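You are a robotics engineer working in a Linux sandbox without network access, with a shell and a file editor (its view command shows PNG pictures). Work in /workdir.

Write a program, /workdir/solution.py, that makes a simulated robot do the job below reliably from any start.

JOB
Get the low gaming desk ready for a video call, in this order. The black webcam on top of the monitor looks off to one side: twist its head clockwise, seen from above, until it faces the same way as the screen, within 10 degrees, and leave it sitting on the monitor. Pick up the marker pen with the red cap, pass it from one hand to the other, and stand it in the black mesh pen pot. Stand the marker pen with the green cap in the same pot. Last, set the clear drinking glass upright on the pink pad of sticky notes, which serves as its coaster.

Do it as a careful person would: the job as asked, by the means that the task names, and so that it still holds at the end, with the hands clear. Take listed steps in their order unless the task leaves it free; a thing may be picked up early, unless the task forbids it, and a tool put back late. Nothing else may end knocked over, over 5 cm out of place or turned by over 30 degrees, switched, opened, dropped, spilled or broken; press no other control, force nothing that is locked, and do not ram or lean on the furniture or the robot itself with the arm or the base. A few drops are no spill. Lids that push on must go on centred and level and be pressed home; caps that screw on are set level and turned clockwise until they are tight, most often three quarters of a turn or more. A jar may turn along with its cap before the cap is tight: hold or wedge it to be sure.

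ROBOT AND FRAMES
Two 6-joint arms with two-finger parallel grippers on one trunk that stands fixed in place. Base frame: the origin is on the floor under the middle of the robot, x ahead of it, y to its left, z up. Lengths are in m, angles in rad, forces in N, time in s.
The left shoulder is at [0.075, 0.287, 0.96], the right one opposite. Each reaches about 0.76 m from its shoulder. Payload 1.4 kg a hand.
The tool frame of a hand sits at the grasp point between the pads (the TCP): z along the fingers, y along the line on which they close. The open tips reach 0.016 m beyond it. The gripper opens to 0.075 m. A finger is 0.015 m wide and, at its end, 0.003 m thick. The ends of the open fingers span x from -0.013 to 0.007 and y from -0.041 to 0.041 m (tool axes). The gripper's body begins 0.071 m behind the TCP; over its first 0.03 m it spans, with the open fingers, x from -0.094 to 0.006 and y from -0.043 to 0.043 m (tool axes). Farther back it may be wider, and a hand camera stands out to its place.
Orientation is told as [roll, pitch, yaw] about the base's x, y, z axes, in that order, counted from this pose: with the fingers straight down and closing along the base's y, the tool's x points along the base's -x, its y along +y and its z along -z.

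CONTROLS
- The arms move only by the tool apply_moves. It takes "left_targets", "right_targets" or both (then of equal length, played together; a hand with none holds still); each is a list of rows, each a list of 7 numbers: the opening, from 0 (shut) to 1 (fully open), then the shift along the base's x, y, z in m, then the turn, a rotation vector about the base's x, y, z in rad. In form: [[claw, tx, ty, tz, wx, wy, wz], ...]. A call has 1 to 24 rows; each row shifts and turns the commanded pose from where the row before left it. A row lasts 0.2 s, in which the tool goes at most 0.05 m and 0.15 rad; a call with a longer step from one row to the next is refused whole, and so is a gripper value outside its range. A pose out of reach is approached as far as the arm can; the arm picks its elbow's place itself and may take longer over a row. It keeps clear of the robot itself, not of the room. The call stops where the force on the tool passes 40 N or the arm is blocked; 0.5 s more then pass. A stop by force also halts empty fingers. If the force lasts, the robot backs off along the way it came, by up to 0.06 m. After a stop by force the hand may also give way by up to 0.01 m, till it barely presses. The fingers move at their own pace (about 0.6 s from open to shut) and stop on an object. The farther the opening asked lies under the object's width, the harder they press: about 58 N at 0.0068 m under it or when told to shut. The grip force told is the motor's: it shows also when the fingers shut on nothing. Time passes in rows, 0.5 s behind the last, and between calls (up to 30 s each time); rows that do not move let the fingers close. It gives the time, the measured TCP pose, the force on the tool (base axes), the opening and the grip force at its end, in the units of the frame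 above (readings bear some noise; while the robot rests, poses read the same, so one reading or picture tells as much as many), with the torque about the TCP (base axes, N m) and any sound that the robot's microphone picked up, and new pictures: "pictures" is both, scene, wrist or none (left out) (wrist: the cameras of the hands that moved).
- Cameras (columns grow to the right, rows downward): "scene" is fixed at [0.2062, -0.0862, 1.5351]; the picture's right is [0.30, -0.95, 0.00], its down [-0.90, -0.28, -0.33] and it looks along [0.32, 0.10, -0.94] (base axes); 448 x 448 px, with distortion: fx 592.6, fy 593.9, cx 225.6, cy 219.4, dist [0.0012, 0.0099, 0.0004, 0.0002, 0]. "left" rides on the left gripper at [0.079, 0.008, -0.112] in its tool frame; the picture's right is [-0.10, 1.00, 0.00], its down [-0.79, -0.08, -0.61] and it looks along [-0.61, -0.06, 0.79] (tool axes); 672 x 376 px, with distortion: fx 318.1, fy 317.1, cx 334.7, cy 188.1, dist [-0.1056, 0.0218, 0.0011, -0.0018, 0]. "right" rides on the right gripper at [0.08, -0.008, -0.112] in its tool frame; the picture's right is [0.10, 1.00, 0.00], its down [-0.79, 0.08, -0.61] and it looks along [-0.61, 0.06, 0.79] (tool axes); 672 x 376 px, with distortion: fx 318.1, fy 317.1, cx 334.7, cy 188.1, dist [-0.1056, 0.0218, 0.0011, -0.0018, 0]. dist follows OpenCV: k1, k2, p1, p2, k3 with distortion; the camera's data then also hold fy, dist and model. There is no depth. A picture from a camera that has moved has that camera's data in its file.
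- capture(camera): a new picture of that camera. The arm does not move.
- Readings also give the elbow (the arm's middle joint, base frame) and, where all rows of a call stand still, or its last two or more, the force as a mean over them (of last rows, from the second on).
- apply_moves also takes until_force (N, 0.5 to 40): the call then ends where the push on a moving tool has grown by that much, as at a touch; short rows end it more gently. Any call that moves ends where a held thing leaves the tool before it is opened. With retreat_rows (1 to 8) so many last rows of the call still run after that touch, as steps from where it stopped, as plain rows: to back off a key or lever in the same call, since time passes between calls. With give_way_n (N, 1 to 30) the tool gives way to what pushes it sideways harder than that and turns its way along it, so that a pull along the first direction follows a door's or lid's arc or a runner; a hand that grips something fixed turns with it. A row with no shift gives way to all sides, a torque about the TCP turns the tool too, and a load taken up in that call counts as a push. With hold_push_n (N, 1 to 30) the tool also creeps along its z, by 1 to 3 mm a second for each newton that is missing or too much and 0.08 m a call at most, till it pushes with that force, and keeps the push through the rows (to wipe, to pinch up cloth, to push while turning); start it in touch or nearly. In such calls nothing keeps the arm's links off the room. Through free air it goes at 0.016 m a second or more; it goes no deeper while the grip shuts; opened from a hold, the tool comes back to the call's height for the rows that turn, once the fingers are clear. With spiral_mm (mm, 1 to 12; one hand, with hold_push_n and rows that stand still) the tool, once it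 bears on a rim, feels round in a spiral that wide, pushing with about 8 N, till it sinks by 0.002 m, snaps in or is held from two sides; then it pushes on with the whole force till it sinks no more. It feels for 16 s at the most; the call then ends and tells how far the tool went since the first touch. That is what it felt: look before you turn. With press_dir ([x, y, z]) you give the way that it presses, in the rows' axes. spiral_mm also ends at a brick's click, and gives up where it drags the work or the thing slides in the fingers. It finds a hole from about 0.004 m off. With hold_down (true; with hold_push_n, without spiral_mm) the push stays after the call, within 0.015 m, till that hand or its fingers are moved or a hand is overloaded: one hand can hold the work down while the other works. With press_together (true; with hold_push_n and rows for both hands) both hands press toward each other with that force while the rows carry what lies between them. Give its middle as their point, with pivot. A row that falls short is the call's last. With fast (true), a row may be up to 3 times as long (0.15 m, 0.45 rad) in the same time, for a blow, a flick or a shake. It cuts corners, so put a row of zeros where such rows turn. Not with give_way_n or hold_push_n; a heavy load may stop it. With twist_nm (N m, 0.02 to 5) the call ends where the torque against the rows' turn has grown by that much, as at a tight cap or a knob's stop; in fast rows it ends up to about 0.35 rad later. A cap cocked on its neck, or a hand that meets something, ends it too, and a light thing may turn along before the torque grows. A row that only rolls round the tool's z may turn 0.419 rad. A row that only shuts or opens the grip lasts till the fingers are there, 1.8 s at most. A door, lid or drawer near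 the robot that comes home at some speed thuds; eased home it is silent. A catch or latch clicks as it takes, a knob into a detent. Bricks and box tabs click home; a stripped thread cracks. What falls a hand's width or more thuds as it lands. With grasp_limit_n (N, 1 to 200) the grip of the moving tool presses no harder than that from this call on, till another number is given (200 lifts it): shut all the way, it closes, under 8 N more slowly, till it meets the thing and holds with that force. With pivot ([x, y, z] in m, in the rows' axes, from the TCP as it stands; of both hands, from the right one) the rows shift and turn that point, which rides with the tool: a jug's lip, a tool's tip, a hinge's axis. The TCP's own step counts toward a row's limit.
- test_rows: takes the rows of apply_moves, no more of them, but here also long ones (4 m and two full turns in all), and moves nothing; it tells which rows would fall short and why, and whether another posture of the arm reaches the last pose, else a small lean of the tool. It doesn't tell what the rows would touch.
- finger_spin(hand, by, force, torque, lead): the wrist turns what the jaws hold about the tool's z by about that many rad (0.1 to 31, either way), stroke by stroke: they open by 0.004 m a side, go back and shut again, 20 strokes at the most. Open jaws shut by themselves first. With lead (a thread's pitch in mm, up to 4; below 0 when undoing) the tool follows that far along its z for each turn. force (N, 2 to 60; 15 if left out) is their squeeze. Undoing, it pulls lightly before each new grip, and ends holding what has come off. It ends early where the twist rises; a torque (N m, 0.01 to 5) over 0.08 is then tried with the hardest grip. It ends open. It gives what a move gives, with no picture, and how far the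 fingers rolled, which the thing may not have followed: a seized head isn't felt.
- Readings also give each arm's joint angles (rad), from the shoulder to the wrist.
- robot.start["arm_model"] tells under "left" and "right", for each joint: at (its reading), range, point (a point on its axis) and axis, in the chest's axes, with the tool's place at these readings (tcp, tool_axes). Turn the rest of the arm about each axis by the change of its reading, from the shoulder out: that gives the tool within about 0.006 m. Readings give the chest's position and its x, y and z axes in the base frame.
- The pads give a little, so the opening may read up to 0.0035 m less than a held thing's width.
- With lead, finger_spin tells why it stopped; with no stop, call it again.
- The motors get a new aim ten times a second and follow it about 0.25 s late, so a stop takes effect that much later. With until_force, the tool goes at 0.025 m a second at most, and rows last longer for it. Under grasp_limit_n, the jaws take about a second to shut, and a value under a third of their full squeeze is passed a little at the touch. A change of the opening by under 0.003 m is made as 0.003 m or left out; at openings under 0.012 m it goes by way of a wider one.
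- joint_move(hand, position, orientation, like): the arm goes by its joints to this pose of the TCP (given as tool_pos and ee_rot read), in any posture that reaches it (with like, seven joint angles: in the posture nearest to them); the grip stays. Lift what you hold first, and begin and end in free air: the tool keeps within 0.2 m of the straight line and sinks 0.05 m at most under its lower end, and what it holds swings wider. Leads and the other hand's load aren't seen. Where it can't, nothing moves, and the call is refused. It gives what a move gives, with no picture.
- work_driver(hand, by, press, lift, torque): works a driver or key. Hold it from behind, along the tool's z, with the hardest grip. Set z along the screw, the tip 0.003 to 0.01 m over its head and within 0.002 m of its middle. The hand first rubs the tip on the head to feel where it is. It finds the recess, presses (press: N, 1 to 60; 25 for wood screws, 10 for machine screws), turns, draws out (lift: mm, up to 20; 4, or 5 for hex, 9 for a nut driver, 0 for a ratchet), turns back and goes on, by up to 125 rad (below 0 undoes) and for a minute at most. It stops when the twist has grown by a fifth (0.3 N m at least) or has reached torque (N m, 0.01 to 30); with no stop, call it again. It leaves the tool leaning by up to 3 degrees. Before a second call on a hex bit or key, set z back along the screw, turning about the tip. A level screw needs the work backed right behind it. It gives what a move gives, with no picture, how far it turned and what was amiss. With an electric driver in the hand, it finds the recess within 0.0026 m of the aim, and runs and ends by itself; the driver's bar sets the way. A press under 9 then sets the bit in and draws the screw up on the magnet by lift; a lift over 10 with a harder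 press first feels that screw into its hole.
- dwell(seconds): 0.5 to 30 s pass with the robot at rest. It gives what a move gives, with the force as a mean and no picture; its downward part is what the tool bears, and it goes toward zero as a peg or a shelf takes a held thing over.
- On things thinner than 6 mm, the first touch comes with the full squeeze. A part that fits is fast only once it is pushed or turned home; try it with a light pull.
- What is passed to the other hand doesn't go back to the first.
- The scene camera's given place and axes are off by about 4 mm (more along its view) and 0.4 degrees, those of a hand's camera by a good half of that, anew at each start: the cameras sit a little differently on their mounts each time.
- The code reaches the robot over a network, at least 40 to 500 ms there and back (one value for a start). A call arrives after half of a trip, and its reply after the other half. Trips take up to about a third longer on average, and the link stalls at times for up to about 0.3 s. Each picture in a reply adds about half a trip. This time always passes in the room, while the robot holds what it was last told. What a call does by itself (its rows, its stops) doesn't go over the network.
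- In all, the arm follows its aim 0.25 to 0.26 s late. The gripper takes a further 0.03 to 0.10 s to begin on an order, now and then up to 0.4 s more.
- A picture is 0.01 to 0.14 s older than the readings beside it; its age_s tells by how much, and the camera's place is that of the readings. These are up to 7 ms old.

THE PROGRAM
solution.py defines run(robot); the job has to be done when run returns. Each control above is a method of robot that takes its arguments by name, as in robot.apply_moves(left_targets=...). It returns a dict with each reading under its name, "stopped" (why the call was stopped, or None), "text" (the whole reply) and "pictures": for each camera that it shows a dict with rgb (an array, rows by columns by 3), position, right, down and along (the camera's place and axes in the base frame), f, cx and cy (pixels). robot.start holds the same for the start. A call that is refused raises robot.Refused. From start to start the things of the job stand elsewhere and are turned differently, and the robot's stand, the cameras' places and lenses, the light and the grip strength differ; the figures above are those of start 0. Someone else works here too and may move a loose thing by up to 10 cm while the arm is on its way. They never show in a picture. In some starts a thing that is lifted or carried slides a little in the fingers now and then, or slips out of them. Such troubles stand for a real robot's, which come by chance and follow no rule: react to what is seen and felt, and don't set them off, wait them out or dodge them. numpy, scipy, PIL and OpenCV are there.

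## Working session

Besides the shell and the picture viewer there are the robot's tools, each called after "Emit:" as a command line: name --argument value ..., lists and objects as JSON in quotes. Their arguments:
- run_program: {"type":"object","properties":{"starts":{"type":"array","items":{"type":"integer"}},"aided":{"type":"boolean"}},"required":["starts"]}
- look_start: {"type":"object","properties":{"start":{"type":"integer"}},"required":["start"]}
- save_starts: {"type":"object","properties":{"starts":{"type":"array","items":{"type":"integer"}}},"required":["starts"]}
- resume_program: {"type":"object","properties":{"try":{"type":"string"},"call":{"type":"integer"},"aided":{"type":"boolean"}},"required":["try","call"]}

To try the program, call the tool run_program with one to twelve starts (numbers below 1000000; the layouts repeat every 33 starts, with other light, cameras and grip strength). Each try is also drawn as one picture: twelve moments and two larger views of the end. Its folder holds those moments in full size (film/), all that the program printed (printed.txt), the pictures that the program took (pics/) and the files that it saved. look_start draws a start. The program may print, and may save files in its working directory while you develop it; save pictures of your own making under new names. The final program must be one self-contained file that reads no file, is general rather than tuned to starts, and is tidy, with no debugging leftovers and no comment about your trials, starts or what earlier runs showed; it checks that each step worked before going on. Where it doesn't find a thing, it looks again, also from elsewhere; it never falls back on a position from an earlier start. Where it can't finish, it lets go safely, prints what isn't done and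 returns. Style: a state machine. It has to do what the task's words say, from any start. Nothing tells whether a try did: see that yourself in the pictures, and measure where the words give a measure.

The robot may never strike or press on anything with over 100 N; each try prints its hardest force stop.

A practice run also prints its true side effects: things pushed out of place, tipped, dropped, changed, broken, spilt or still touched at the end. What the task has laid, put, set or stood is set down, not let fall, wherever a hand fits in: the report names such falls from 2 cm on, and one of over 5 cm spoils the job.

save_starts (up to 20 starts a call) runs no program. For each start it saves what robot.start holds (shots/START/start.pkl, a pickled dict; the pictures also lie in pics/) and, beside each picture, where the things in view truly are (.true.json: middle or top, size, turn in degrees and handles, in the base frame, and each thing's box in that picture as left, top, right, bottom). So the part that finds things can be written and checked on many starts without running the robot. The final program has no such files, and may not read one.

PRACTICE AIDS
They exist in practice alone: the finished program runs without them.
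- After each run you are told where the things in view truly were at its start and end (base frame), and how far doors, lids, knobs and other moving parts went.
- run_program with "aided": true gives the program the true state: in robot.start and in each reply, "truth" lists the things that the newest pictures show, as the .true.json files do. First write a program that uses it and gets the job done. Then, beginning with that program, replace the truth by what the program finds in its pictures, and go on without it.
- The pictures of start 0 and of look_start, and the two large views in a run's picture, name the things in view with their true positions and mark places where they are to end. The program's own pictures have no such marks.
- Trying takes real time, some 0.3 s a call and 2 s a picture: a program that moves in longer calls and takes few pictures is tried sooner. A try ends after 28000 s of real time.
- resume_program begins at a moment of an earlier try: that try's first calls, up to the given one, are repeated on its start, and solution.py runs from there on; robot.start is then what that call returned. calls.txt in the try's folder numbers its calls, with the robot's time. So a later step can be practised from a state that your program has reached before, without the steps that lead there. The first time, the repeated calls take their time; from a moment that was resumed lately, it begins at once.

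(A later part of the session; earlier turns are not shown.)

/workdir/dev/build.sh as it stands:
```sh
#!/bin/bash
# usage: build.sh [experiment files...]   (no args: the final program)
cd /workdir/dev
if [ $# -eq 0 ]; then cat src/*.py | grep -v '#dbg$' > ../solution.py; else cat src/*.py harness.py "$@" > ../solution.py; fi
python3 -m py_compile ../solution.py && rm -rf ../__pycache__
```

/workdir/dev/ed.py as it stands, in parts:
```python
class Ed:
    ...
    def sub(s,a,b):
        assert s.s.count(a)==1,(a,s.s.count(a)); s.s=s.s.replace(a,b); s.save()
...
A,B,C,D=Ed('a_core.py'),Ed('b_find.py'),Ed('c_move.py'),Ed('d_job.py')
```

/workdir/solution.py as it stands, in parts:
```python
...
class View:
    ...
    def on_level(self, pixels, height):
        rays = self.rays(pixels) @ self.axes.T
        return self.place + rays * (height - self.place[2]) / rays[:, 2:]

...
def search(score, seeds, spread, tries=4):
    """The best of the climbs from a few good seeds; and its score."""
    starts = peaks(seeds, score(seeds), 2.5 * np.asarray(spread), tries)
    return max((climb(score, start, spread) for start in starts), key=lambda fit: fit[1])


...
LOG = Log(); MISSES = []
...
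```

```bash
cd /workdir/dev; cat src/a_core.py
```

```text
"""Gets a gaming desk ready for a video call: webcam, two marker pens, drinking glass.

The arms' readings are off by some degrees, so the hand cameras first survey the desk and the
arms are calibrated from those pictures. Each thing is then found by fitting its shape to fresh
pictures just before it is handled, and each step is checked before the next one begins.
Lengths are in m and angles in rad, unless a name or a comment says degrees.
"""
from functools import lru_cache

import cv2
import numpy as np
from scipy.spatial.distance import cdist
from scipy.spatial.transform import Rotation

UP = np.array([0.0, 0.0, 1.0])
FINGERS_DOWN = np.diag([-1.0, 1.0, -1.0])
FULL_OPENING = 0.075
TIP_REACH = 0.016
DESK_GUESS = 0.31       # about how high a low desk is; the pictures tell it exactly


class Trouble(Exception):
    """A step did not go as planned."""


# ---------------------------------------------------------------- geometry

def norm(v):
    return np.linalg.norm(v, axis=-1)


def unit(v):
    v = np.asarray(v, float)
    return v / np.maximum(norm(v), 1e-12)[..., None]


def turn(vector):
    return cv2.Rodrigues(np.asarray(vector, float))[0]


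def turn_between(start, end):
    return Rotation.from_matrix(end @ start.T).as_rotvec()


def heading(angle):
    return np.stack([np.cos(angle), np.sin(angle), np.zeros_like(angle)], -1)


def attitude(yaw, tilt=0.0, side=0.0):
    """Tool axes, from degrees: fingers tilted forward and to their left, then turned about z."""
    return Rotation.from_euler('xyz', [side, -tilt, yaw], degrees=True).as_matrix() @ FINGERS_DOWN


# ---------------------------------------------------------------- arms and their cameras

class Arm:
    """An arm's kinematics, and what is known of the errors in its readings."""

    JOINTS = [0, 1, 3, 4, 5, 6]
    STIFFNESS = np.array([80.0, 80.0, 80.0, 10.0, 10.0, 10.0])      # N m a rad

    def __init__(self, name, start):
        model, chest = start['arm_model'][name], np.array(start['chest position'])
        self.name, self.chest = name, chest
        self.rest = np.array(model['at'])[self.JOINTS]
        self.stops = np.array(model['range'])[self.JOINTS].T
        self.low, self.high = self.stops.copy()
        self.low[2] = max(self.low[2], 0.5)     # a straighter elbow gains little reach and may snap through
        self.points = np.array(model['point'])[self.JOINTS] + chest
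        self.axes = unit(np.array(model['axis'])[self.JOINTS])
        self.rest_tcp = np.array(model['tcp']) + chest
        self.rest_axes = Rotation.from_matrix(np.array(model['tool_axes']).T).as_matrix()
        self.trust_readings()

    def trust_readings(self):
        self.offsets = np.zeros(6)      # true minus read joint angles
        self.shift = np.zeros(3)        # true minus read place of the TCP, in tool axes
        self.mount = np.zeros(3)        # true minus told place of the camera on the hand
        self.slack = np.zeros(6)        # further turn and shift of the hand in its present posture

    def joints(self, reply):
        return np.array(reply[self.name + '_joint angles'])[self.JOINTS]

    def chain(self, angles):
        """TCP, tool axes, and each joint's point and axis at these joint angles."""
        rot, move, points, axes = np.eye(3), np.zeros(3), [], []
        for point, axis, angle in zip(self.points, self.axes, angles - self.rest):
            points.append(rot @ point + move)
            axes.append(rot @ axis)
            rot = rot @ turn(axis * angle)
            move = points[-1] - rot @ point
        return rot @ self.rest_tcp + move, rot @ self.rest_axes, np.array(points), np.array(axes)

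    def true_pose(self, angles, slack=None):
        slack = self.slack if slack is None else slack
        tcp, axes = self.chain(angles + self.offsets)[:2]
        return tcp + axes @ self.shift + slack[3:], turn(slack[:3]) @ axes

    def clears_chest(self, angles):
        """Whether the elbow and the forearm keep off the ledge under the robot's chest."""
        x, _, z = (np.linspace(*self.chain(angles)[2][2:4], 20) - self.chest).T
        distances = np.hypot(np.maximum(x - 0.158, 0), np.maximum(np.abs(z + 0.118) - 0.022, 0))
        return distances[0] > 0.072 and distances.min() > 0.054

    def sag(self, angles, offset):
        """How far each joint gives under a newton of weight that hangs at an offset from the TCP, in tool axes."""
        tcp, tool, points, axes = self.chain(angles)
        return np.cross(axes, tcp + tool @ offset - points) @ -UP / self.STIFFNESS

    def solve(self, tcp, axes, angles, margin=0.0):
        """Joint readings, near the given ones, that truly bring the tool to a pose; and the miss."""
        angles = angles.copy()
        for _ in range(60):
            at, at_axes = self.true_pose(angles)
            error = np.r_[tcp - at, 0.15 * turn_between(at_axes, axes)]
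            points, joint_axes = self.chain(angles + self.offsets)[2:]
            rates = np.c_[np.cross(joint_axes, at - points), 0.15 * joint_axes].T
            push = error @ rates
            rates[:, ((angles >= self.high - margin) & (push > 0)) | ((angles <= self.low + margin) & (push < 0))] = 0
            step = np.linalg.solve(rates.T @ rates + 1e-4 * np.eye(6), error @ rates)
            if np.abs(step).max() < 1e-5:
                break
            angles = np.clip(angles + step * min(1.0, 0.3 / np.abs(step).max()), self.low + margin, self.high - margin)
        return angles, norm(error)


class View:
    """A picture of a hand camera, with the place from which it was truly taken."""

    def __init__(self, arm, reply):
        picture = reply['pictures'][arm.name]
        self.arm, self.rgb = arm, picture['rgb']
        self.angles, self.width = arm.joints(reply), reply[arm.name + '_width']
        self.lens = np.array([[picture['f'], 0, picture['cx']], [0, picture['fy'], picture['cy']], [0, 0, 1]])
        self.distortion = np.array(picture['dist'], float)
        tcp, tool = arm.chain(self.angles)[:2]
        axes = Rotation.from_matrix(np.array([picture[key] for key in ('right', 'down', 'along')]).T).as_matrix()
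        self.seat, self.seat_axes = tool.T @ (np.array(picture['position']) - tcp), tool.T @ axes
        self.slack = np.zeros(6)
        self.update()

    def update(self):
        self.tcp, self.tool = self.arm.true_pose(self.angles, self.slack)
        self.place = self.tcp + self.tool @ (self.seat + self.arm.mount)
        self.axes = self.tool @ self.seat_axes

    def project(self, points):
        """Pixels of points in the base frame; far outside the picture where they cannot show."""
        c = (points - self.place) @ self.axes
        ahead = (np.abs(c[..., 0]) < 1.6 * c[..., 2]) & (np.abs(c[..., 1]) < 1.6 * c[..., 2])
        depth = np.where(ahead, c[..., 2], 1.0)
        x, y = c[..., 0] / depth, c[..., 1] / depth
        k1, k2, p1, p2 = self.distortion[:4]
        r = x * x + y * y
        radial = 1 + r * (k1 + k2 * r)
        u = self.lens[0, 0] * (x * radial + 2 * p1 * x * y + p2 * (r + 2 * x * x)) + self.lens[0, 2]
        v = self.lens[1, 1] * (y * radial + 2 * p2 * x * y + p1 * (r + 2 * y * y)) + self.lens[1, 2]
        return np.where(ahead[..., None], np.stack([u, v], -1), -999.0)

    def rays(self, pixels):
        """Unit directions of pixels, in the camera's axes."""
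        flat = cv2.undistortPointsIter(np.asarray(pixels, float).reshape(-1, 1, 2), self.lens, self.distortion,
                                       None, None, (cv2.TERM_CRITERIA_COUNT, 20, 0))[:, 0]
        return unit(np.c_[flat, np.ones(len(flat))])

    def on_level(self, pixels, height):
        rays = self.rays(pixels) @ self.axes.T
        return self.place + rays * (height - self.place[2]) / rays[:, 2:]

    @lru_cache(maxsize=6)
    def clear(self):
        """1 where the picture shows the room, 0 where it shows the hand itself."""
        clear = np.ones(self.rgb.shape[:2], np.float32)
        clear[int(self.lens[1, 2]) + 90:] = 0
        outline = np.array([[0.009, -0.001, 0.018], [0.009, 0.005, 0.018], [-0.011, -0.001, 0.018],
                            [0.009, 0.039, -0.062], [-0.045, -0.001, -0.05], [0.009, 0.027, -0.03]])
        for side in (-1, 1):
            corners = (outline + [0, self.width / 2, 0]) * [1, side, 1]
            pixels = np.round(self.project(self.tcp + corners @ self.tool.T)).astype(np.int32)
            cv2.fillConvexPoly(clear, cv2.convexHull(pixels), 0)
        return clear

    @lru_cache(maxsize=18)
    def map(self, kind):
        """The picture as the function `kind` sees it, blank where the hand is."""
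        values = kind(self.rgb.astype(np.float32) / 255).astype(np.float32)
        return values * (self.clear() if values.ndim == 2 else self.clear()[..., None])

    def sample(self, image, pixels):
        grid = pixels.reshape(-1, pixels.shape[-2], 2).astype(np.float32)
        values = np.concatenate([cv2.remap(image, grid[i:i + 30000], None, cv2.INTER_LINEAR)
                                 for i in range(0, len(grid), 30000)])
        return values.reshape(pixels.shape[:-1] + image.shape[2:])


def camera_mount(view):
    """How far a camera sits from its told place on the hand, from the open fingers before a plain wall."""
    grey = cv2.GaussianBlur(view.rgb.mean(2).astype(np.float32), (0, 0), 0.7)
    true_tips = np.array([[0.0058, side * (view.width / 2 + 0.0002), TIP_REACH] for side in (-1, 1)])
    seen_tips = []
    for side, pixel in zip((-1, 1), view.project(view.tcp + true_tips @ view.tool.T)):
        corner = pixel.astype(int) - [20, 16]
        patch = cv2.resize(grey[corner[1]:corner[1] + 56, corner[0]:corner[0] + 40], None, fx=4, fy=4,
                           interpolation=cv2.INTER_CUBIC)
        dark, light = np.percentile(patch, [5, 70])
        labels, sizes = cv2.connectedComponentsWithStats((patch < (dark + light) / 2).astype(np.uint8))[1:3]
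        if len(sizes) != 2 or light < 1.3 * dark:
            return None
        rows, columns = np.nonzero(labels)
        top = rows.min()
        if not 8 < top < 130:
            return None
        inner = np.mean([side * (side * columns[rows == top + k]).min() - side / 2 for k in range(32, 64, 4)])
        pixels = (np.array([[columns[rows < top + 4].mean(), top], [inner, top + 46]]) + 0.5) / 4 - 0.5 + corner
        rays = view.rays(pixels) @ view.seat_axes.T
        apex, edge = view.seat + rays * (TIP_REACH - view.seat[2]) / rays[:, 2:]
        seen_tips.append([apex[0], edge[1], TIP_REACH])
    seen_tips = np.array(seen_tips)
    scale = np.ptp(true_tips[:, 1]) / np.ptp(seen_tips[:, 1])
    mount = true_tips.mean(0) - scale * (seen_tips.mean(0) - view.seat) - view.seat
    return mount if norm(mount) < 0.012 and np.ptp(seen_tips[:, 0]) < 0.0015 else None


class Calibration:
    """Finds the errors of both arms by making rays to the same marks on the screen and the desk meet."""

    ARM_SPREAD = np.r_[np.radians([0.6, 0.6, 0.7, 2.0, 1.5, 2.5]), [0.003] * 3]
    SLACK_SPREAD = np.r_[[0.003] * 3, [0.0013] * 3]
    RAY_NOISE = 0.002
    ANCHORS = 16

    def __init__(self, arms):
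        self.arms, self.views, self.marks, self.pairs = arms, [], [], []
        down, y = np.meshgrid(np.arange(0, 0.42, 0.001), np.arange(-0.42, 0.4, 0.001), indexing='ij')
        self.planes = [np.stack([np.full_like(y, 0.555), y, 0.77 - down], -1),
                       np.stack([0.64 - down, y, np.full_like(y, 0.33)], -1)]

    @staticmethod
    def find_marks(view, plane):
        """Marks in the picture laid flat on a plane: their places there, their looks and their rays."""
        pixels = view.project(plane).astype(np.float32)
        flat = cv2.remap((255 * (view.rgb.mean(2) / 255) ** 0.7).astype(np.uint8), pixels, None, cv2.INTER_CUBIC)
        mask = cv2.erode((view.sample(view.clear(), pixels) > 0.99).astype(np.uint8), np.ones((9, 9), np.uint8))
        sift = cv2.SIFT_create(contrastThreshold=0.025)
        spots = {spot.pt: spot for spot in sift.detect(flat, mask) if spot.size > 2.5}
        spots = sorted(spots.values(), key=lambda spot: -spot.response)[:700]
        if len(spots) < 20:
            return None
        for spot in spots:
            spot.angle = 0
        spots, looks = sift.compute(flat, spots)
        places = np.float32([spot.pt for spot in spots])
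        rays = view.rays(cv2.remap(pixels, places[None], None, cv2.INTER_LINEAR)[0])
        return places, np.sqrt(looks / looks.sum(1, keepdims=True)), rays

    @staticmethod
    def match(first, second):
        """The rays, in each of two pictures, to the marks that they share on a plane."""
        if first is None or second is None:
            return None
        unlike = 1 - first[1] @ second[1].T + (norm(first[0][:, None] - second[0]) > 150)
        best, runner_up = np.partition(unlike, 1, axis=1)[:, :2].T
        i = np.nonzero(best < 0.7 * runner_up)[0]
        j = unlike[i].argmin(1)
        if len(i) < 15:
            return None
        agree = cv2.findHomography(first[0][i], second[0][j], cv2.RANSAC, 2.0)[1][:, 0] > 0
        if agree.sum() < 15:
            return None
        stride = agree.sum() // 80 + 1
        return first[2][i[agree][::stride]], second[2][j[agree][::stride]]

    def add(self, view):
        """Ties a picture to the first ones."""
        marks = [self.find_marks(view, plane) for plane in self.planes]
        for index, other in enumerate(self.marks):
            shared = [rays for rays in map(self.match, other, marks) if rays]
            if shared and norm(self.views[index].place - view.place) > 0.03:
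                self.pairs.append((index, len(self.views), *map(np.vstack, zip(*shared))))
        self.views.append(view)
        if len(self.marks) < self.ANCHORS:
            self.marks.append(marks)

    def solve(self, rounds, tolerance):
        """Gauss-Newton rounds, with a tolerance for wrong matches that shrinks; tells the typical gap."""
        count = len(self.views)
        spread = np.r_[np.tile(self.ARM_SPREAD, 2), np.tile(self.SLACK_SPREAD, count)]
        gaps = [[np.inf]]
        for k in range(rounds if self.pairs else 0):
            limit = max(self.RAY_NOISE, tolerance * 0.65 ** k)
            stiffness, pull, gaps = np.zeros((6 * count, 6 * count)), np.zeros(6 * count), []
            for i, j, rays_i, rays_j in self.pairs:
                a, b = rays_i @ self.views[i].axes.T, rays_j @ self.views[j].axes.T
                line = self.views[j].place - self.views[i].place
                along, normal = unit(line), np.cross(a, b)
                across_a, across_b = np.cross(along, a), np.cross(b, along)
                scale = np.hypot(norm(across_a), norm(across_b))[:, None]
                gap = normal @ along / scale[:, 0]
                slide = (normal - np.outer(normal @ along, along)) / norm(line)
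                rates = np.c_[np.cross(a, across_b), -slide, np.cross(b, across_a), slide] / scale
                weighted = rates.T / (1 + (gap / limit) ** 2) ** 2 / max(limit, 2 * self.RAY_NOISE) ** 2
                rows = np.r_[6 * i:6 * i + 6, 6 * j:6 * j + 6]
                stiffness[np.ix_(rows, rows)] += weighted @ rates
                pull[rows] += weighted @ gap
                gaps.append(np.abs(gap))
            links = np.vstack([self.camera_rates(i) for i in range(count)])
            errors = np.concatenate([np.r_[arm.offsets, arm.shift] for arm in self.arms] + [v.slack for v in self.views])
            errors -= np.linalg.solve(links.T @ stiffness @ links + np.diag(spread ** -2),
                                      links.T @ pull + errors / spread ** 2)
            for arm, values in zip(self.arms, errors[:18].reshape(2, 9)):
                arm.offsets, arm.shift = values[:6], values[6:]
            for view, values in zip(self.views, errors[18:].reshape(-1, 6)):
                view.slack = values
                view.update()
        return np.median(np.concatenate(gaps))

    def camera_rates(self, index):
        """How a picture's camera turns and shifts with each of the unknown errors."""
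        view = self.views[index]
        points, axes = view.arm.chain(view.angles + view.arm.offsets)[2:]
        rates = np.zeros((6, 18 + 6 * len(self.views)))
        arm, own = 9 * self.arms.index(view.arm), 18 + 6 * index
        rates[:, arm:arm + 6] = np.c_[axes, np.cross(axes, view.place - points)].T
        rates[3:, arm + 6:arm + 9] = view.tool
        rates[:, own:own + 6] = np.eye(6)
        rates[3:, own:own + 3] = np.cross(np.eye(3), view.place - view.tcp).T
        return rates

    def screen(self):
        """A point of the screen and the yaw of the way to its back, from where the rays meet."""
        points = []
        for i, j, rays_i, rays_j in self.pairs:
            a, b = rays_i @ self.views[i].axes.T, rays_j @ self.views[j].axes.T
            normal = np.cross(a, b)
            reach = np.sum(np.cross(self.views[j].place - self.views[i].place, b) * normal, 1) / norm(normal) ** 2
            points.append((self.views[i].place + reach[:, None] * a)[norm(normal) > 0.25])
        points = np.vstack(points)
        points = points[points[:, 2] > DESK_GUESS + 0.12]
        if len(points) < 100:
            raise Trouble('the screen was not found')
        middle, fit = np.median(points, 0), np.zeros(3)
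        terms, depths = np.c_[np.ones(len(points)), (points - middle)[:, 1:]], points[:, 0] - middle[0]
        for limit in (0.05, 0.02, 0.01, 0.005, 0.003):
            near = np.abs(terms @ fit - depths) < limit
            fit = np.linalg.lstsq(terms[near], depths[near], rcond=None)[0]
        return middle + [fit[0], 0, 0], -np.arctan(fit[1])
```

```bash
cd /workdir/dev; cat src/b_find.py; cat dbg.py
```

```text
# ---------------------------------------------------------------- what the pictures show

def ramp(values, low, high):
    return np.clip((values - low) / (high - low), 0, 1)


def shares(rgb):
    """The shares of red, green and blue in each pixel."""
    rgb = cv2.GaussianBlur(rgb, (0, 0), 0.6) + 0.015
    return np.moveaxis(rgb / rgb.sum(2, keepdims=True), 2, 0)


def red(rgb):
    r, g, b = shares(rgb)
    return ramp(r - np.maximum(g, b), 0.12, 0.3) * ramp(np.abs(g - b), 0.11, 0.06)


def green(rgb):
    r, g, b = shares(rgb)
    return ramp(g - np.maximum(r, b), 0.05, 0.16) * ramp(b - r, 0.16, 0.1)


def pink(rgb):
    r, g, b = shares(rgb)
    return ramp(r - g, 0.03, 0.06) * ramp(r - g, 0.22, 0.17) * ramp(b - g, -0.005, 0.012) \
        * ramp(r - b, -0.01, 0.01) * ramp(rgb.mean(2), 0.12, 0.25)


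def white(rgb):
    return ramp(np.ptp(shares(rgb), axis=0), 0.16, 0.09) * ramp(rgb.mean(2), 0.08, 0.25)


def brightness(rgb):
    return np.log(cv2.GaussianBlur(rgb.mean(2), (0, 0), 0.7) + 0.03)


def edges(rgb):
    """The direction of each edge as a vector at twice its angle, of length near 1 where it is clear."""
    level = cv2.GaussianBlur(np.sqrt(rgb + 0.01), (0, 0), 0.7)
    du, dv = (cv2.Sobel(level, cv2.CV_32F, *order, scale=1 / 8) for order in ((1, 0), (0, 1)))
    uu, uv, vv = (cv2.GaussianBlur(product.mean(2), (0, 0), 0.7) for product in (du * du, du * dv, dv * dv))
    size = np.sqrt(uu + vv + 1e-9)
    return np.dstack([vv - uu, -2 * uv]) / (size * (size + 0.012))[..., None]


def colour_at(view, kind, points):
    return view.sample(view.map(kind), view.project(points))


def edge_at(view, points, tangents):
    """From -1 to 1: whether the picture has an edge that runs along the tangent at each point."""
    pixels = view.project(points)
    du, dv = np.moveaxis(unit(view.project(points + 0.001 * tangents) - pixels), -1, 0)
    seen = view.sample(view.map(edges), pixels)
    return seen[..., 0] * (du * du - dv * dv) + seen[..., 1] * 2 * du * dv


# ---------------------------------------------------------------- shapes of the things
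# Each function rates an array of guesses against one picture: 0 for no likeness, near 1 at best.

PAD_SIDE, PAD_HEIGHT = 0.076, 0.010
POT_RADIUS, POT_HEIGHT, POT_DEPTH = 0.040, 0.098, 0.091
GLASS_RADIUS, GLASS_HEIGHT, GLASS_TAPER = 0.039, 0.092, 0.05
PEN_LENGTH, PEN_RADIUS, CAP_LENGTH, PLUG_LENGTH = 0.135, 0.0087, 0.046, 0.006
HEAD_LENGTH, HEAD_HEIGHT, HEAD_DEPTH = 0.093, 0.033, 0.0245


def rate_pad(view, guesses):
    """Guesses: the middle of the pad's top, and its yaw."""
    normals = heading(guesses[:, 3, None] + np.repeat(np.arange(4), 12) * np.pi / 2)
    tangents = np.cross(UP, normals)
    border = guesses[:, None, :3] + PAD_SIDE / 2 * (normals + np.tile(np.linspace(-0.9, 0.9, 12), 4)[:, None] * tangents)
    facing = np.sum((view.place - border) * normals, -1) > 0
    outline = border - PAD_HEIGHT * facing[..., None] * UP
    inside = np.mean([colour_at(view, pink, border - depth * normals) for depth in (0.002, 0.008, 0.02)], 0)
    outside = colour_at(view, pink, outline + 0.002 * normals)
    return np.mean(inside * (0.6 + 0.4 * edge_at(view, border, tangents)) - 0.5 * outside, 1)


def rate_rim(view, guesses, radii, count=72):
    """Guesses: the middle of a level rim, whose edges have these radii."""
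    normals = heading(np.arange(count) * 2 * np.pi / count)
    middle, tangents = guesses[:, None] - 0.001 * UP, np.cross(UP, normals)
    return np.mean([edge_at(view, middle + radius * normals, tangents).mean(1) for radius in radii], 0)


def rate_sides(view, guesses, radius, height, taper):
    """Guesses: the middle of the rim of an upright vessel, whose sides are rated."""
    depths = np.linspace(0.05, 0.95, 16)[:, None] * height
    line, radii = guesses[:, None] - depths * UP, radius - taper * depths
    above = (view.place - line)[..., 2:]
    sight = view.place - line - above * UP
    share = np.clip((radii + taper * above) / norm(sight)[..., None], -1, 1)
    normals = [share * unit(sight) + sign * np.sqrt(1 - share ** 2) * np.cross(UP, unit(sight)) for sign in (-1, 1)]
    return np.mean([edge_at(view, line + radii * normal, UP + taper * normal).mean(1) for normal in normals], 0)


def rate_pot(view, guesses):
    return 0.8 * rate_rim(view, guesses, [POT_RADIUS - 0.0025, POT_RADIUS + 0.0005]) \
        + 0.2 * rate_sides(view, guesses, POT_RADIUS, POT_HEIGHT, 0.0)


def rate_glass(view, guesses):
    return 0.65 * rate_rim(view, guesses, [GLASS_RADIUS - 0.002, GLASS_RADIUS]) \
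        + 0.35 * rate_sides(view, guesses, GLASS_RADIUS, GLASS_HEIGHT, GLASS_TAPER)


def rate_pen(view, guesses, colour):
    """Guesses: the pen's middle, and the direction toward its cap."""
    along = np.linspace(-PEN_LENGTH / 2 + 0.002, PEN_LENGTH / 2 - 0.002, 44)
    cap = ramp(along, PEN_LENGTH / 2 - CAP_LENGTH, PEN_LENGTH / 2 - CAP_LENGTH + 0.001)
    barrel = (1 - cap) * (along > PLUG_LENGTH - PEN_LENGTH / 2)
    axis = unit(guesses[:, None, 3:])
    line = guesses[:, None, :3] + along[:, None] * axis
    side = PEN_RADIUS * unit(np.cross(axis, view.place - line))
    front = np.cross(side, axis)
    skin = [line + 0.8 * front + sign * 0.6 * side for sign in (-1, 1)]
    coloured, pale = (np.mean([colour_at(view, kind, points) for points in skin], 0) for kind in (colour, white))
    spill = np.mean([colour_at(view, colour, line + sign * 1.3 * side) for sign in (-1, 1)], 0)
    outline = np.mean([edge_at(view, line + sign * side, axis) for sign in (-1, 1)], 0)
    return np.mean((1 - barrel) * (coloured - 0.5 * spill) + barrel * (0.4 * pale - coloured) + 0.6 * outline, 1)


def head_outline():
    """Points round the face of the webcam's head, and their normals, as (along, up)."""
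    straight, radius = (HEAD_LENGTH - HEAD_HEIGHT) / 2, HEAD_HEIGHT / 2
    angles = np.r_[np.linspace(-1.5, 1.5, 16), [np.pi / 2] * 16]
    normals = np.c_[np.cos(angles), np.sin(angles)]
    points = np.c_[straight * np.r_[np.ones(16), np.linspace(0.95, -0.95, 16)], np.zeros(32)] + radius * normals
    return np.r_[points, -points], np.r_[normals, -normals]


def rate_head(view, guesses, up):
    """Guesses: the middle of the webcam's head, and the yaw of the way to its back."""
    along = unit(np.cross(up, heading(guesses[:, 3])))
    back, face = np.cross(along, up)[:, None], np.stack([along, np.broadcast_to(up, along.shape)], 1)
    points, normals = (part @ face for part in head_outline())
    points = points + guesses[:, None, :3]
    total = 0
    for sign in (-1, 1):
        rim = points + sign * HEAD_DEPTH / 2 * back
        sight = unit(view.place - rim)
        sees_face, sees_side = sign * np.sum(sight * back, -1), np.sum(sight * normals, -1)
        outward = unit(normals * np.abs(sees_face)[..., None] + sign * back * np.abs(sees_side)[..., None])
        step = 0.005 * norm(view.place - rim)[..., None] * outward
        outer, inner = view.project(rim + step), view.project(rim - step)
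        seen = (view.sample(view.clear(), outer) > 0.99) & (view.sample(view.clear(), inner) > 0.99)
        contrast = view.sample(view.map(brightness), outer) - view.sample(view.map(brightness), inner)
        total += np.mean(np.tanh(1.5 * contrast) * seen * (sees_face * sees_side < 0), 1)
    return total


# ---------------------------------------------------------------- fitting shapes to pictures

def grid(*ranges):
    return np.stack(np.meshgrid(*ranges, indexing='ij'), -1).reshape(-1, len(ranges))


def rate(shape, views, guesses, *details):
    guesses = np.atleast_2d(guesses)
    return np.concatenate([np.mean([shape(view, guesses[i:i + 2000], *details) for view in views], 0)
                           for i in range(0, len(guesses), 2000)])


def climb(score, start, spread, rounds=14):
    """The best guess near a start, by drawing ever closer round the best ones; and its score."""
    draws, spread = np.random.default_rng(0), np.asarray(spread, float)
    middle, shape = np.array(start, float), np.eye(len(spread))
    for _ in range(rounds):
        steps = draws.standard_normal((40, len(spread))) @ np.linalg.cholesky(shape).T
        steps = np.r_[steps, -steps]
        best = steps[np.argsort(-score(middle + steps * spread))[:12]]
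        middle += best.mean(0) * spread
        shape = 0.4 * shape + 0.6 * best.T @ best / len(best) + 1e-9 * np.eye(len(spread))
    return middle, score(middle[None])[0]


def peaks(seeds, values, spacing, count):
    """The best few of the seeds that lie apart."""
    order, best = np.argsort(-values), []
    while len(order) and len(best) < count:
        best.append(seeds[order[0]])
        order = order[np.any(np.abs(seeds[order] - best[-1]) > spacing, 1)]
    return np.array(best)


def search(score, seeds, spread, tries=4):
    """The best of the climbs from a few good seeds; and its score."""
    starts = peaks(seeds, score(seeds), 2.5 * np.asarray(spread), tries)
    return max((climb(score, start, spread) for start in starts), key=lambda fit: fit[1])


def best_rating(shape, views, guess, *details):
    """The mean rating of a guess in the two pictures that show it best."""
    return np.mean(sorted(shape(view, guess[None], *details)[0] for view in views)[-2:])


def find_pad(views, area, level, free=0.0):
    """The pad within an area (x from, x to, y from, y to), its height free by so much; and its rating."""
    seeds = grid(np.arange(*area[:2], 0.012), np.arange(*area[2:], 0.012), [level + PAD_HEIGHT], [-0.5, 0, 0.5])
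    pad = search(lambda guesses: rate(rate_pad, views, guesses), seeds, [0.006, 0.006, free, 0.2], 2)[0]
    return pad, best_rating(rate_pad, views, pad)


def find_vessel(shape, views, area, heights, free=0.0, apart=None):
    """The middle of the pot's or the glass's rim within an area, and not at the place `apart`; and its rating."""
    seeds = grid(np.arange(*area[:2], 0.003), np.arange(*area[2:], 0.003), heights)
    if apart is not None:
        seeds = seeds[norm(seeds - apart) > 0.06]
    seeds = seeds[np.argsort(-rate(rate_rim, views, seeds, [GLASS_RADIUS], 24))[:300]]
    rim = search(lambda guesses: rate(shape, views, guesses), seeds, [0.002, 0.002, free])[0]
    return rim, best_rating(shape, views, rim)


def find_glass(views, area, level, pot):
    """The glass on the desk or on the pad, else on top of something higher; and its rating."""
    fits = [find_vessel(rate_glass, views, area, level + GLASS_HEIGHT + base, apart=pot) for base in (0, PAD_HEIGHT)]
    if max(rating for _, rating in fits) < 0.4:
        fits.append(find_vessel(rate_glass, views, area, level + GLASS_HEIGHT + np.arange(0.016, 0.11, 0.005), 0.002, pot))
    return max(fits, key=lambda fit: fit[1])


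def fit_pen(views, seeds, colour, spread, tries=1):
    pen = search(lambda guesses: rate(rate_pen, views, guesses, colour), np.atleast_2d(seeds), spread, tries)[0]
    return np.r_[pen[:3], unit(pen[3:])], best_rating(rate_pen, views, pen, colour)


def find_pen(views, area, level, colour):
    """A pen that lies or leans anywhere within an area of the desk; and its rating."""
    spots = grid(np.arange(*area[:2], 0.007), np.arange(*area[2:], 0.007), level + np.arange(PEN_RADIUS, 0.125, 0.007))
    around = 0.004 * np.r_[np.eye(3), -np.eye(3)]
    spots = peaks(spots, np.mean([colour_at(view, colour, spots[:, None] + around) for view in views], (0, 2)), 0.008, 16)
    which, yaws, slopes, ends = grid(np.arange(len(spots)), np.arange(0, 2 * np.pi, 0.15), np.radians(np.arange(-60, 61, 12)),
                                     [CAP_LENGTH - PEN_LENGTH, PEN_LENGTH - PLUG_LENGTH]).T
    axes = heading(yaws) * np.cos(slopes)[:, None] + np.outer(np.sin(slopes), UP)
    seeds = np.c_[spots[which.astype(int)] + ends[:, None] / 2 * axes, axes]
    seeds = seeds[seeds[:, 2] - np.abs(seeds[:, 5]) * PEN_LENGTH / 2 > level - 0.005]
    return fit_pen(views, seeds, colour, [0.006] * 3 + [0.1] * 3, 12)


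def find_potted_pen(views, pot, colour):
    """A pen that stands in the pot; and its rating."""
    def pens(guesses):
        foot, top = (pot + np.c_[part, np.zeros(len(part))] for part in np.hsplit(guesses, 2))
        axes = unit(top - foot + POT_DEPTH * UP)
        return np.c_[foot - (POT_DEPTH - 0.003) * UP + PEN_LENGTH / 2 * axes, axes]

    def score(guesses):
        outside = np.maximum(norm(guesses.reshape(-1, 2, 2)) - POT_RADIUS + PEN_RADIUS, 0).sum(1)
        return rate(rate_pen, views, pens(guesses), colour) - 30 * outside

    pen = pens(search(score, grid(*[np.linspace(-0.028, 0.028, 8)] * 4), [0.004] * 4)[0][None])[0]
    return pen, best_rating(rate_pen, views, pen, colour)


def cap_rating(views, pen, colour):
    """How much of a pen's cap has this colour, in the picture that shows it best."""
    cap = pen[:3] + np.linspace(PEN_LENGTH / 2 - 0.03, PEN_LENGTH / 2, 12)[:, None] * pen[3:]
    return max(colour_at(view, colour, cap).mean() for view in views)
def short(t):
    return f"{t['name'][:3]}{(np.array(t['centre'])*1000).round().astype(int).tolist()}".replace(' ', '') + (f" now {t['now']}" if 'now' in t else f" y{t['yaw']:.0f} t{t['tilt']}")
NAMES = lambda tag: ['webcam head', 'webcam'] if tag[0] == 'h' else ['tumbler', 'sticky notes', 'pen pot'] if tag[0] == 'g' else ['marker pen']
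def mark(self, tag, n='left', goal=None, camera=None):
    self.robot.tag = tag
    r = self.robot.capture(camera=camera or n)
    h = getattr(self, n)
    o = [tag, n[0], (h.pose()[0] * 1000).round(1), 'w', round(h.width * 1000, 1), 'g', self.reply[n + '_gripper_force']]
    if goal is not None: o += ['miss', h.miss(*goal) * [1e3, 1e3, 1e3, 57, 57, 57]]
    o += [short(t) for t in r.get('truth') or [] if t['name'] in NAMES(tag)]
    o += [l for l in self.reply['text'].split('\n') if 'sound' in l]
    note(*o); self.robot.tag = ''
Job.mark = mark
```

```bash
cd /workdir/dev; rm -rf src_024; cp -r src src_024; ./build.sh; wc ../solution.py; python3 - <<'E'
import ast,re,collections
s=open('/workdir/solution.py').read()
t=ast.parse(s)
names=collections.Counter(re.findall(r'[A-Za-z_][A-Za-z_0-9]*',s))
print('once:',[ (n.name) for n in ast.walk(t) if isinstance(n,(ast.FunctionDef,ast.ClassDef)) and names[n.name]<2])
print('stored once:',sorted({n.id for n in ast.walk(t) if isinstance(n,ast.Name) and isinstance(n.ctx,ast.Store) and names[n.id]<2}))
print('attr once:',sorted({n.attr for n in ast.walk(t) if isinstance(n,ast.Attribute) and isinstance(n.ctx,ast.Store) and names[n.attr]<2}))
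print('long lines',[(i+1,len(l)) for i,l in enumerate(s.split('\n')) if len(l)>125])
print([l for l in s.split('\n') if re.search(r'note\(|mark\(|LOG|MISSES|truth|dbg',l)])
E
```

```text
 1355  8020 68306 ../solution.py
once: ['run', 'on_level']
stored once: []
attr once: []
long lines [(581, 126), (1084, 128), (1186, 131), (1231, 127), (1234, 133), (1241, 132)]
[]
```

```bash
cd /workdir/dev; grep -l on_level *.py; python3 - <<'E'
exec(open('ed.py').read())
A.sub('''    def on_level(self, pixels, height):
        rays = self.rays(pixels) @ self.axes.T
        return self.place + rays * (height - self.place[2]) / rays[:, 2:]

''','')
E
cat ed.py; grep -n on_level src/*; ./build.sh; awk 'length>122{print FILENAME": "FNR": "$0}' ../solution.py; cat harness.py
```

```text
class Ed:
    def __init__(s,f): s.f='/workdir/dev/src/'+f; s.s=open(s.f).read()
    def sub(s,a,b):
        assert s.s.count(a)==1,(a,s.s.count(a)); s.s=s.s.replace(a,b); s.save()
    def between(s,a,b,new):
        assert s.s.count(a)==1,(a,s.s.count(a)); i=s.s.index(a); j=s.s.index(b,i) if b else len(s.s); s.s=s.s[:i]+new+s.s[j:]; s.save()
    def save(s): open(s.f,'w').write(s.s)
A,B,C,D=Ed('a_core.py'),Ed('b_find.py'),Ed('c_move.py'),Ed('d_job.py')
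../solution.py: 563:         fits.append(find_vessel(rate_glass, views, area, level + GLASS_HEIGHT + np.arange(0.016, 0.11, 0.005), 0.002, pot))
../solution.py: 577:     which, yaws, slopes, ends = grid(np.arange(len(spots)), np.arange(0, 2 * np.pi, 0.15), np.radians(np.arange(-60, 61, 12)),
../solution.py: 697:         aims = [self.arm.chain(self.arm.solve(tcp - [0.006, 0, 0], axes, self.arm.rest, 0.02)[0])[:2] for tcp, axes in poses]
../solution.py: 889:             pose = tcp, attitude(yaw, np.degrees(np.arctan2(sight @ heading(np.radians(yaw)), -sight[2]) - 0.025 / distance))
../solution.py: 1080:         return pen[:3] + along * axis, attitude(np.degrees(np.arctan2(-axis[1], -axis[0])), np.degrees(np.arccos(axis[2])) + 15)
../solution.py: 1085:         left.move((np.array([max(self.screen[0] - 0.17, 0.345), 0.02, self.level + 0.235]), attitude(-90, tilt)), pace=CALM)
../solution.py: 1182:         self.glass = self.seek('glass', hand, self.glass, lambda views: find_glass(views, self.area, self.level, self.pot), 0.4)[0]
../solution.py: 1227:         places = [np.array([self.pad[0] + shift, y, self.level + GLASS_HEIGHT]) for shift in (0, -0.008, 0.008, -0.015, 0.015)]
../solution.py: 1230:                 if all(self.plan_carry(self.right, place + [off, 0.003, 0], self.place_on_pad(), depths) for off in (-0.003, 0.003)):
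../solution.py: 1237:         plan = self.plan_carry(self.right, self.glass + [0.002, 0.002, 0], on_pad) or self.plan_carry(self.left, self.glass, on_pad)


# ================================================================ development harness
import pickle, traceback, time, os
np.set_printoptions(precision=1, suppress=True, linewidth=170)
class Log:
    n = 0
    def append(s, e):
        s.n += 1
        with open('log.part', 'ab') as f: pickle.dump(e, f)
LOG = Log(); MISSES = []
def note(*a):
    with open('notes.txt', 'a') as f: f.write(' '.join(str(x) for x in a) + '\n')
class Spy:
    def __init__(s, robot):
        s._r = robot; s.start = robot.start; s.Refused = robot.Refused; s.tag = ''
        LOG.append(('start', 'start', {}, robot.start))
    def __getattr__(s, name):
        f = getattr(s._r, name)
        def call(**kw):
            r = f(**kw); LOG.append((s.tag, name, kw, r)); return r
        return call
main = run
def run(robot):
    spy = Spy(robot)
    try:
        main(spy)
    except Exception:
        print(traceback.format_exc()[-700:])
    finally:
        note('misses', sorted(MISSES)[-3:], sorted(MISSES, key=lambda m: m[1])[-3:])
        with open('log.part', 'rb') as f: L = [pickle.load(f) for _ in range(LOG.n)]
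        pickle.dump(L, open('log.pkl', 'wb')); os.remove('log.part')
```

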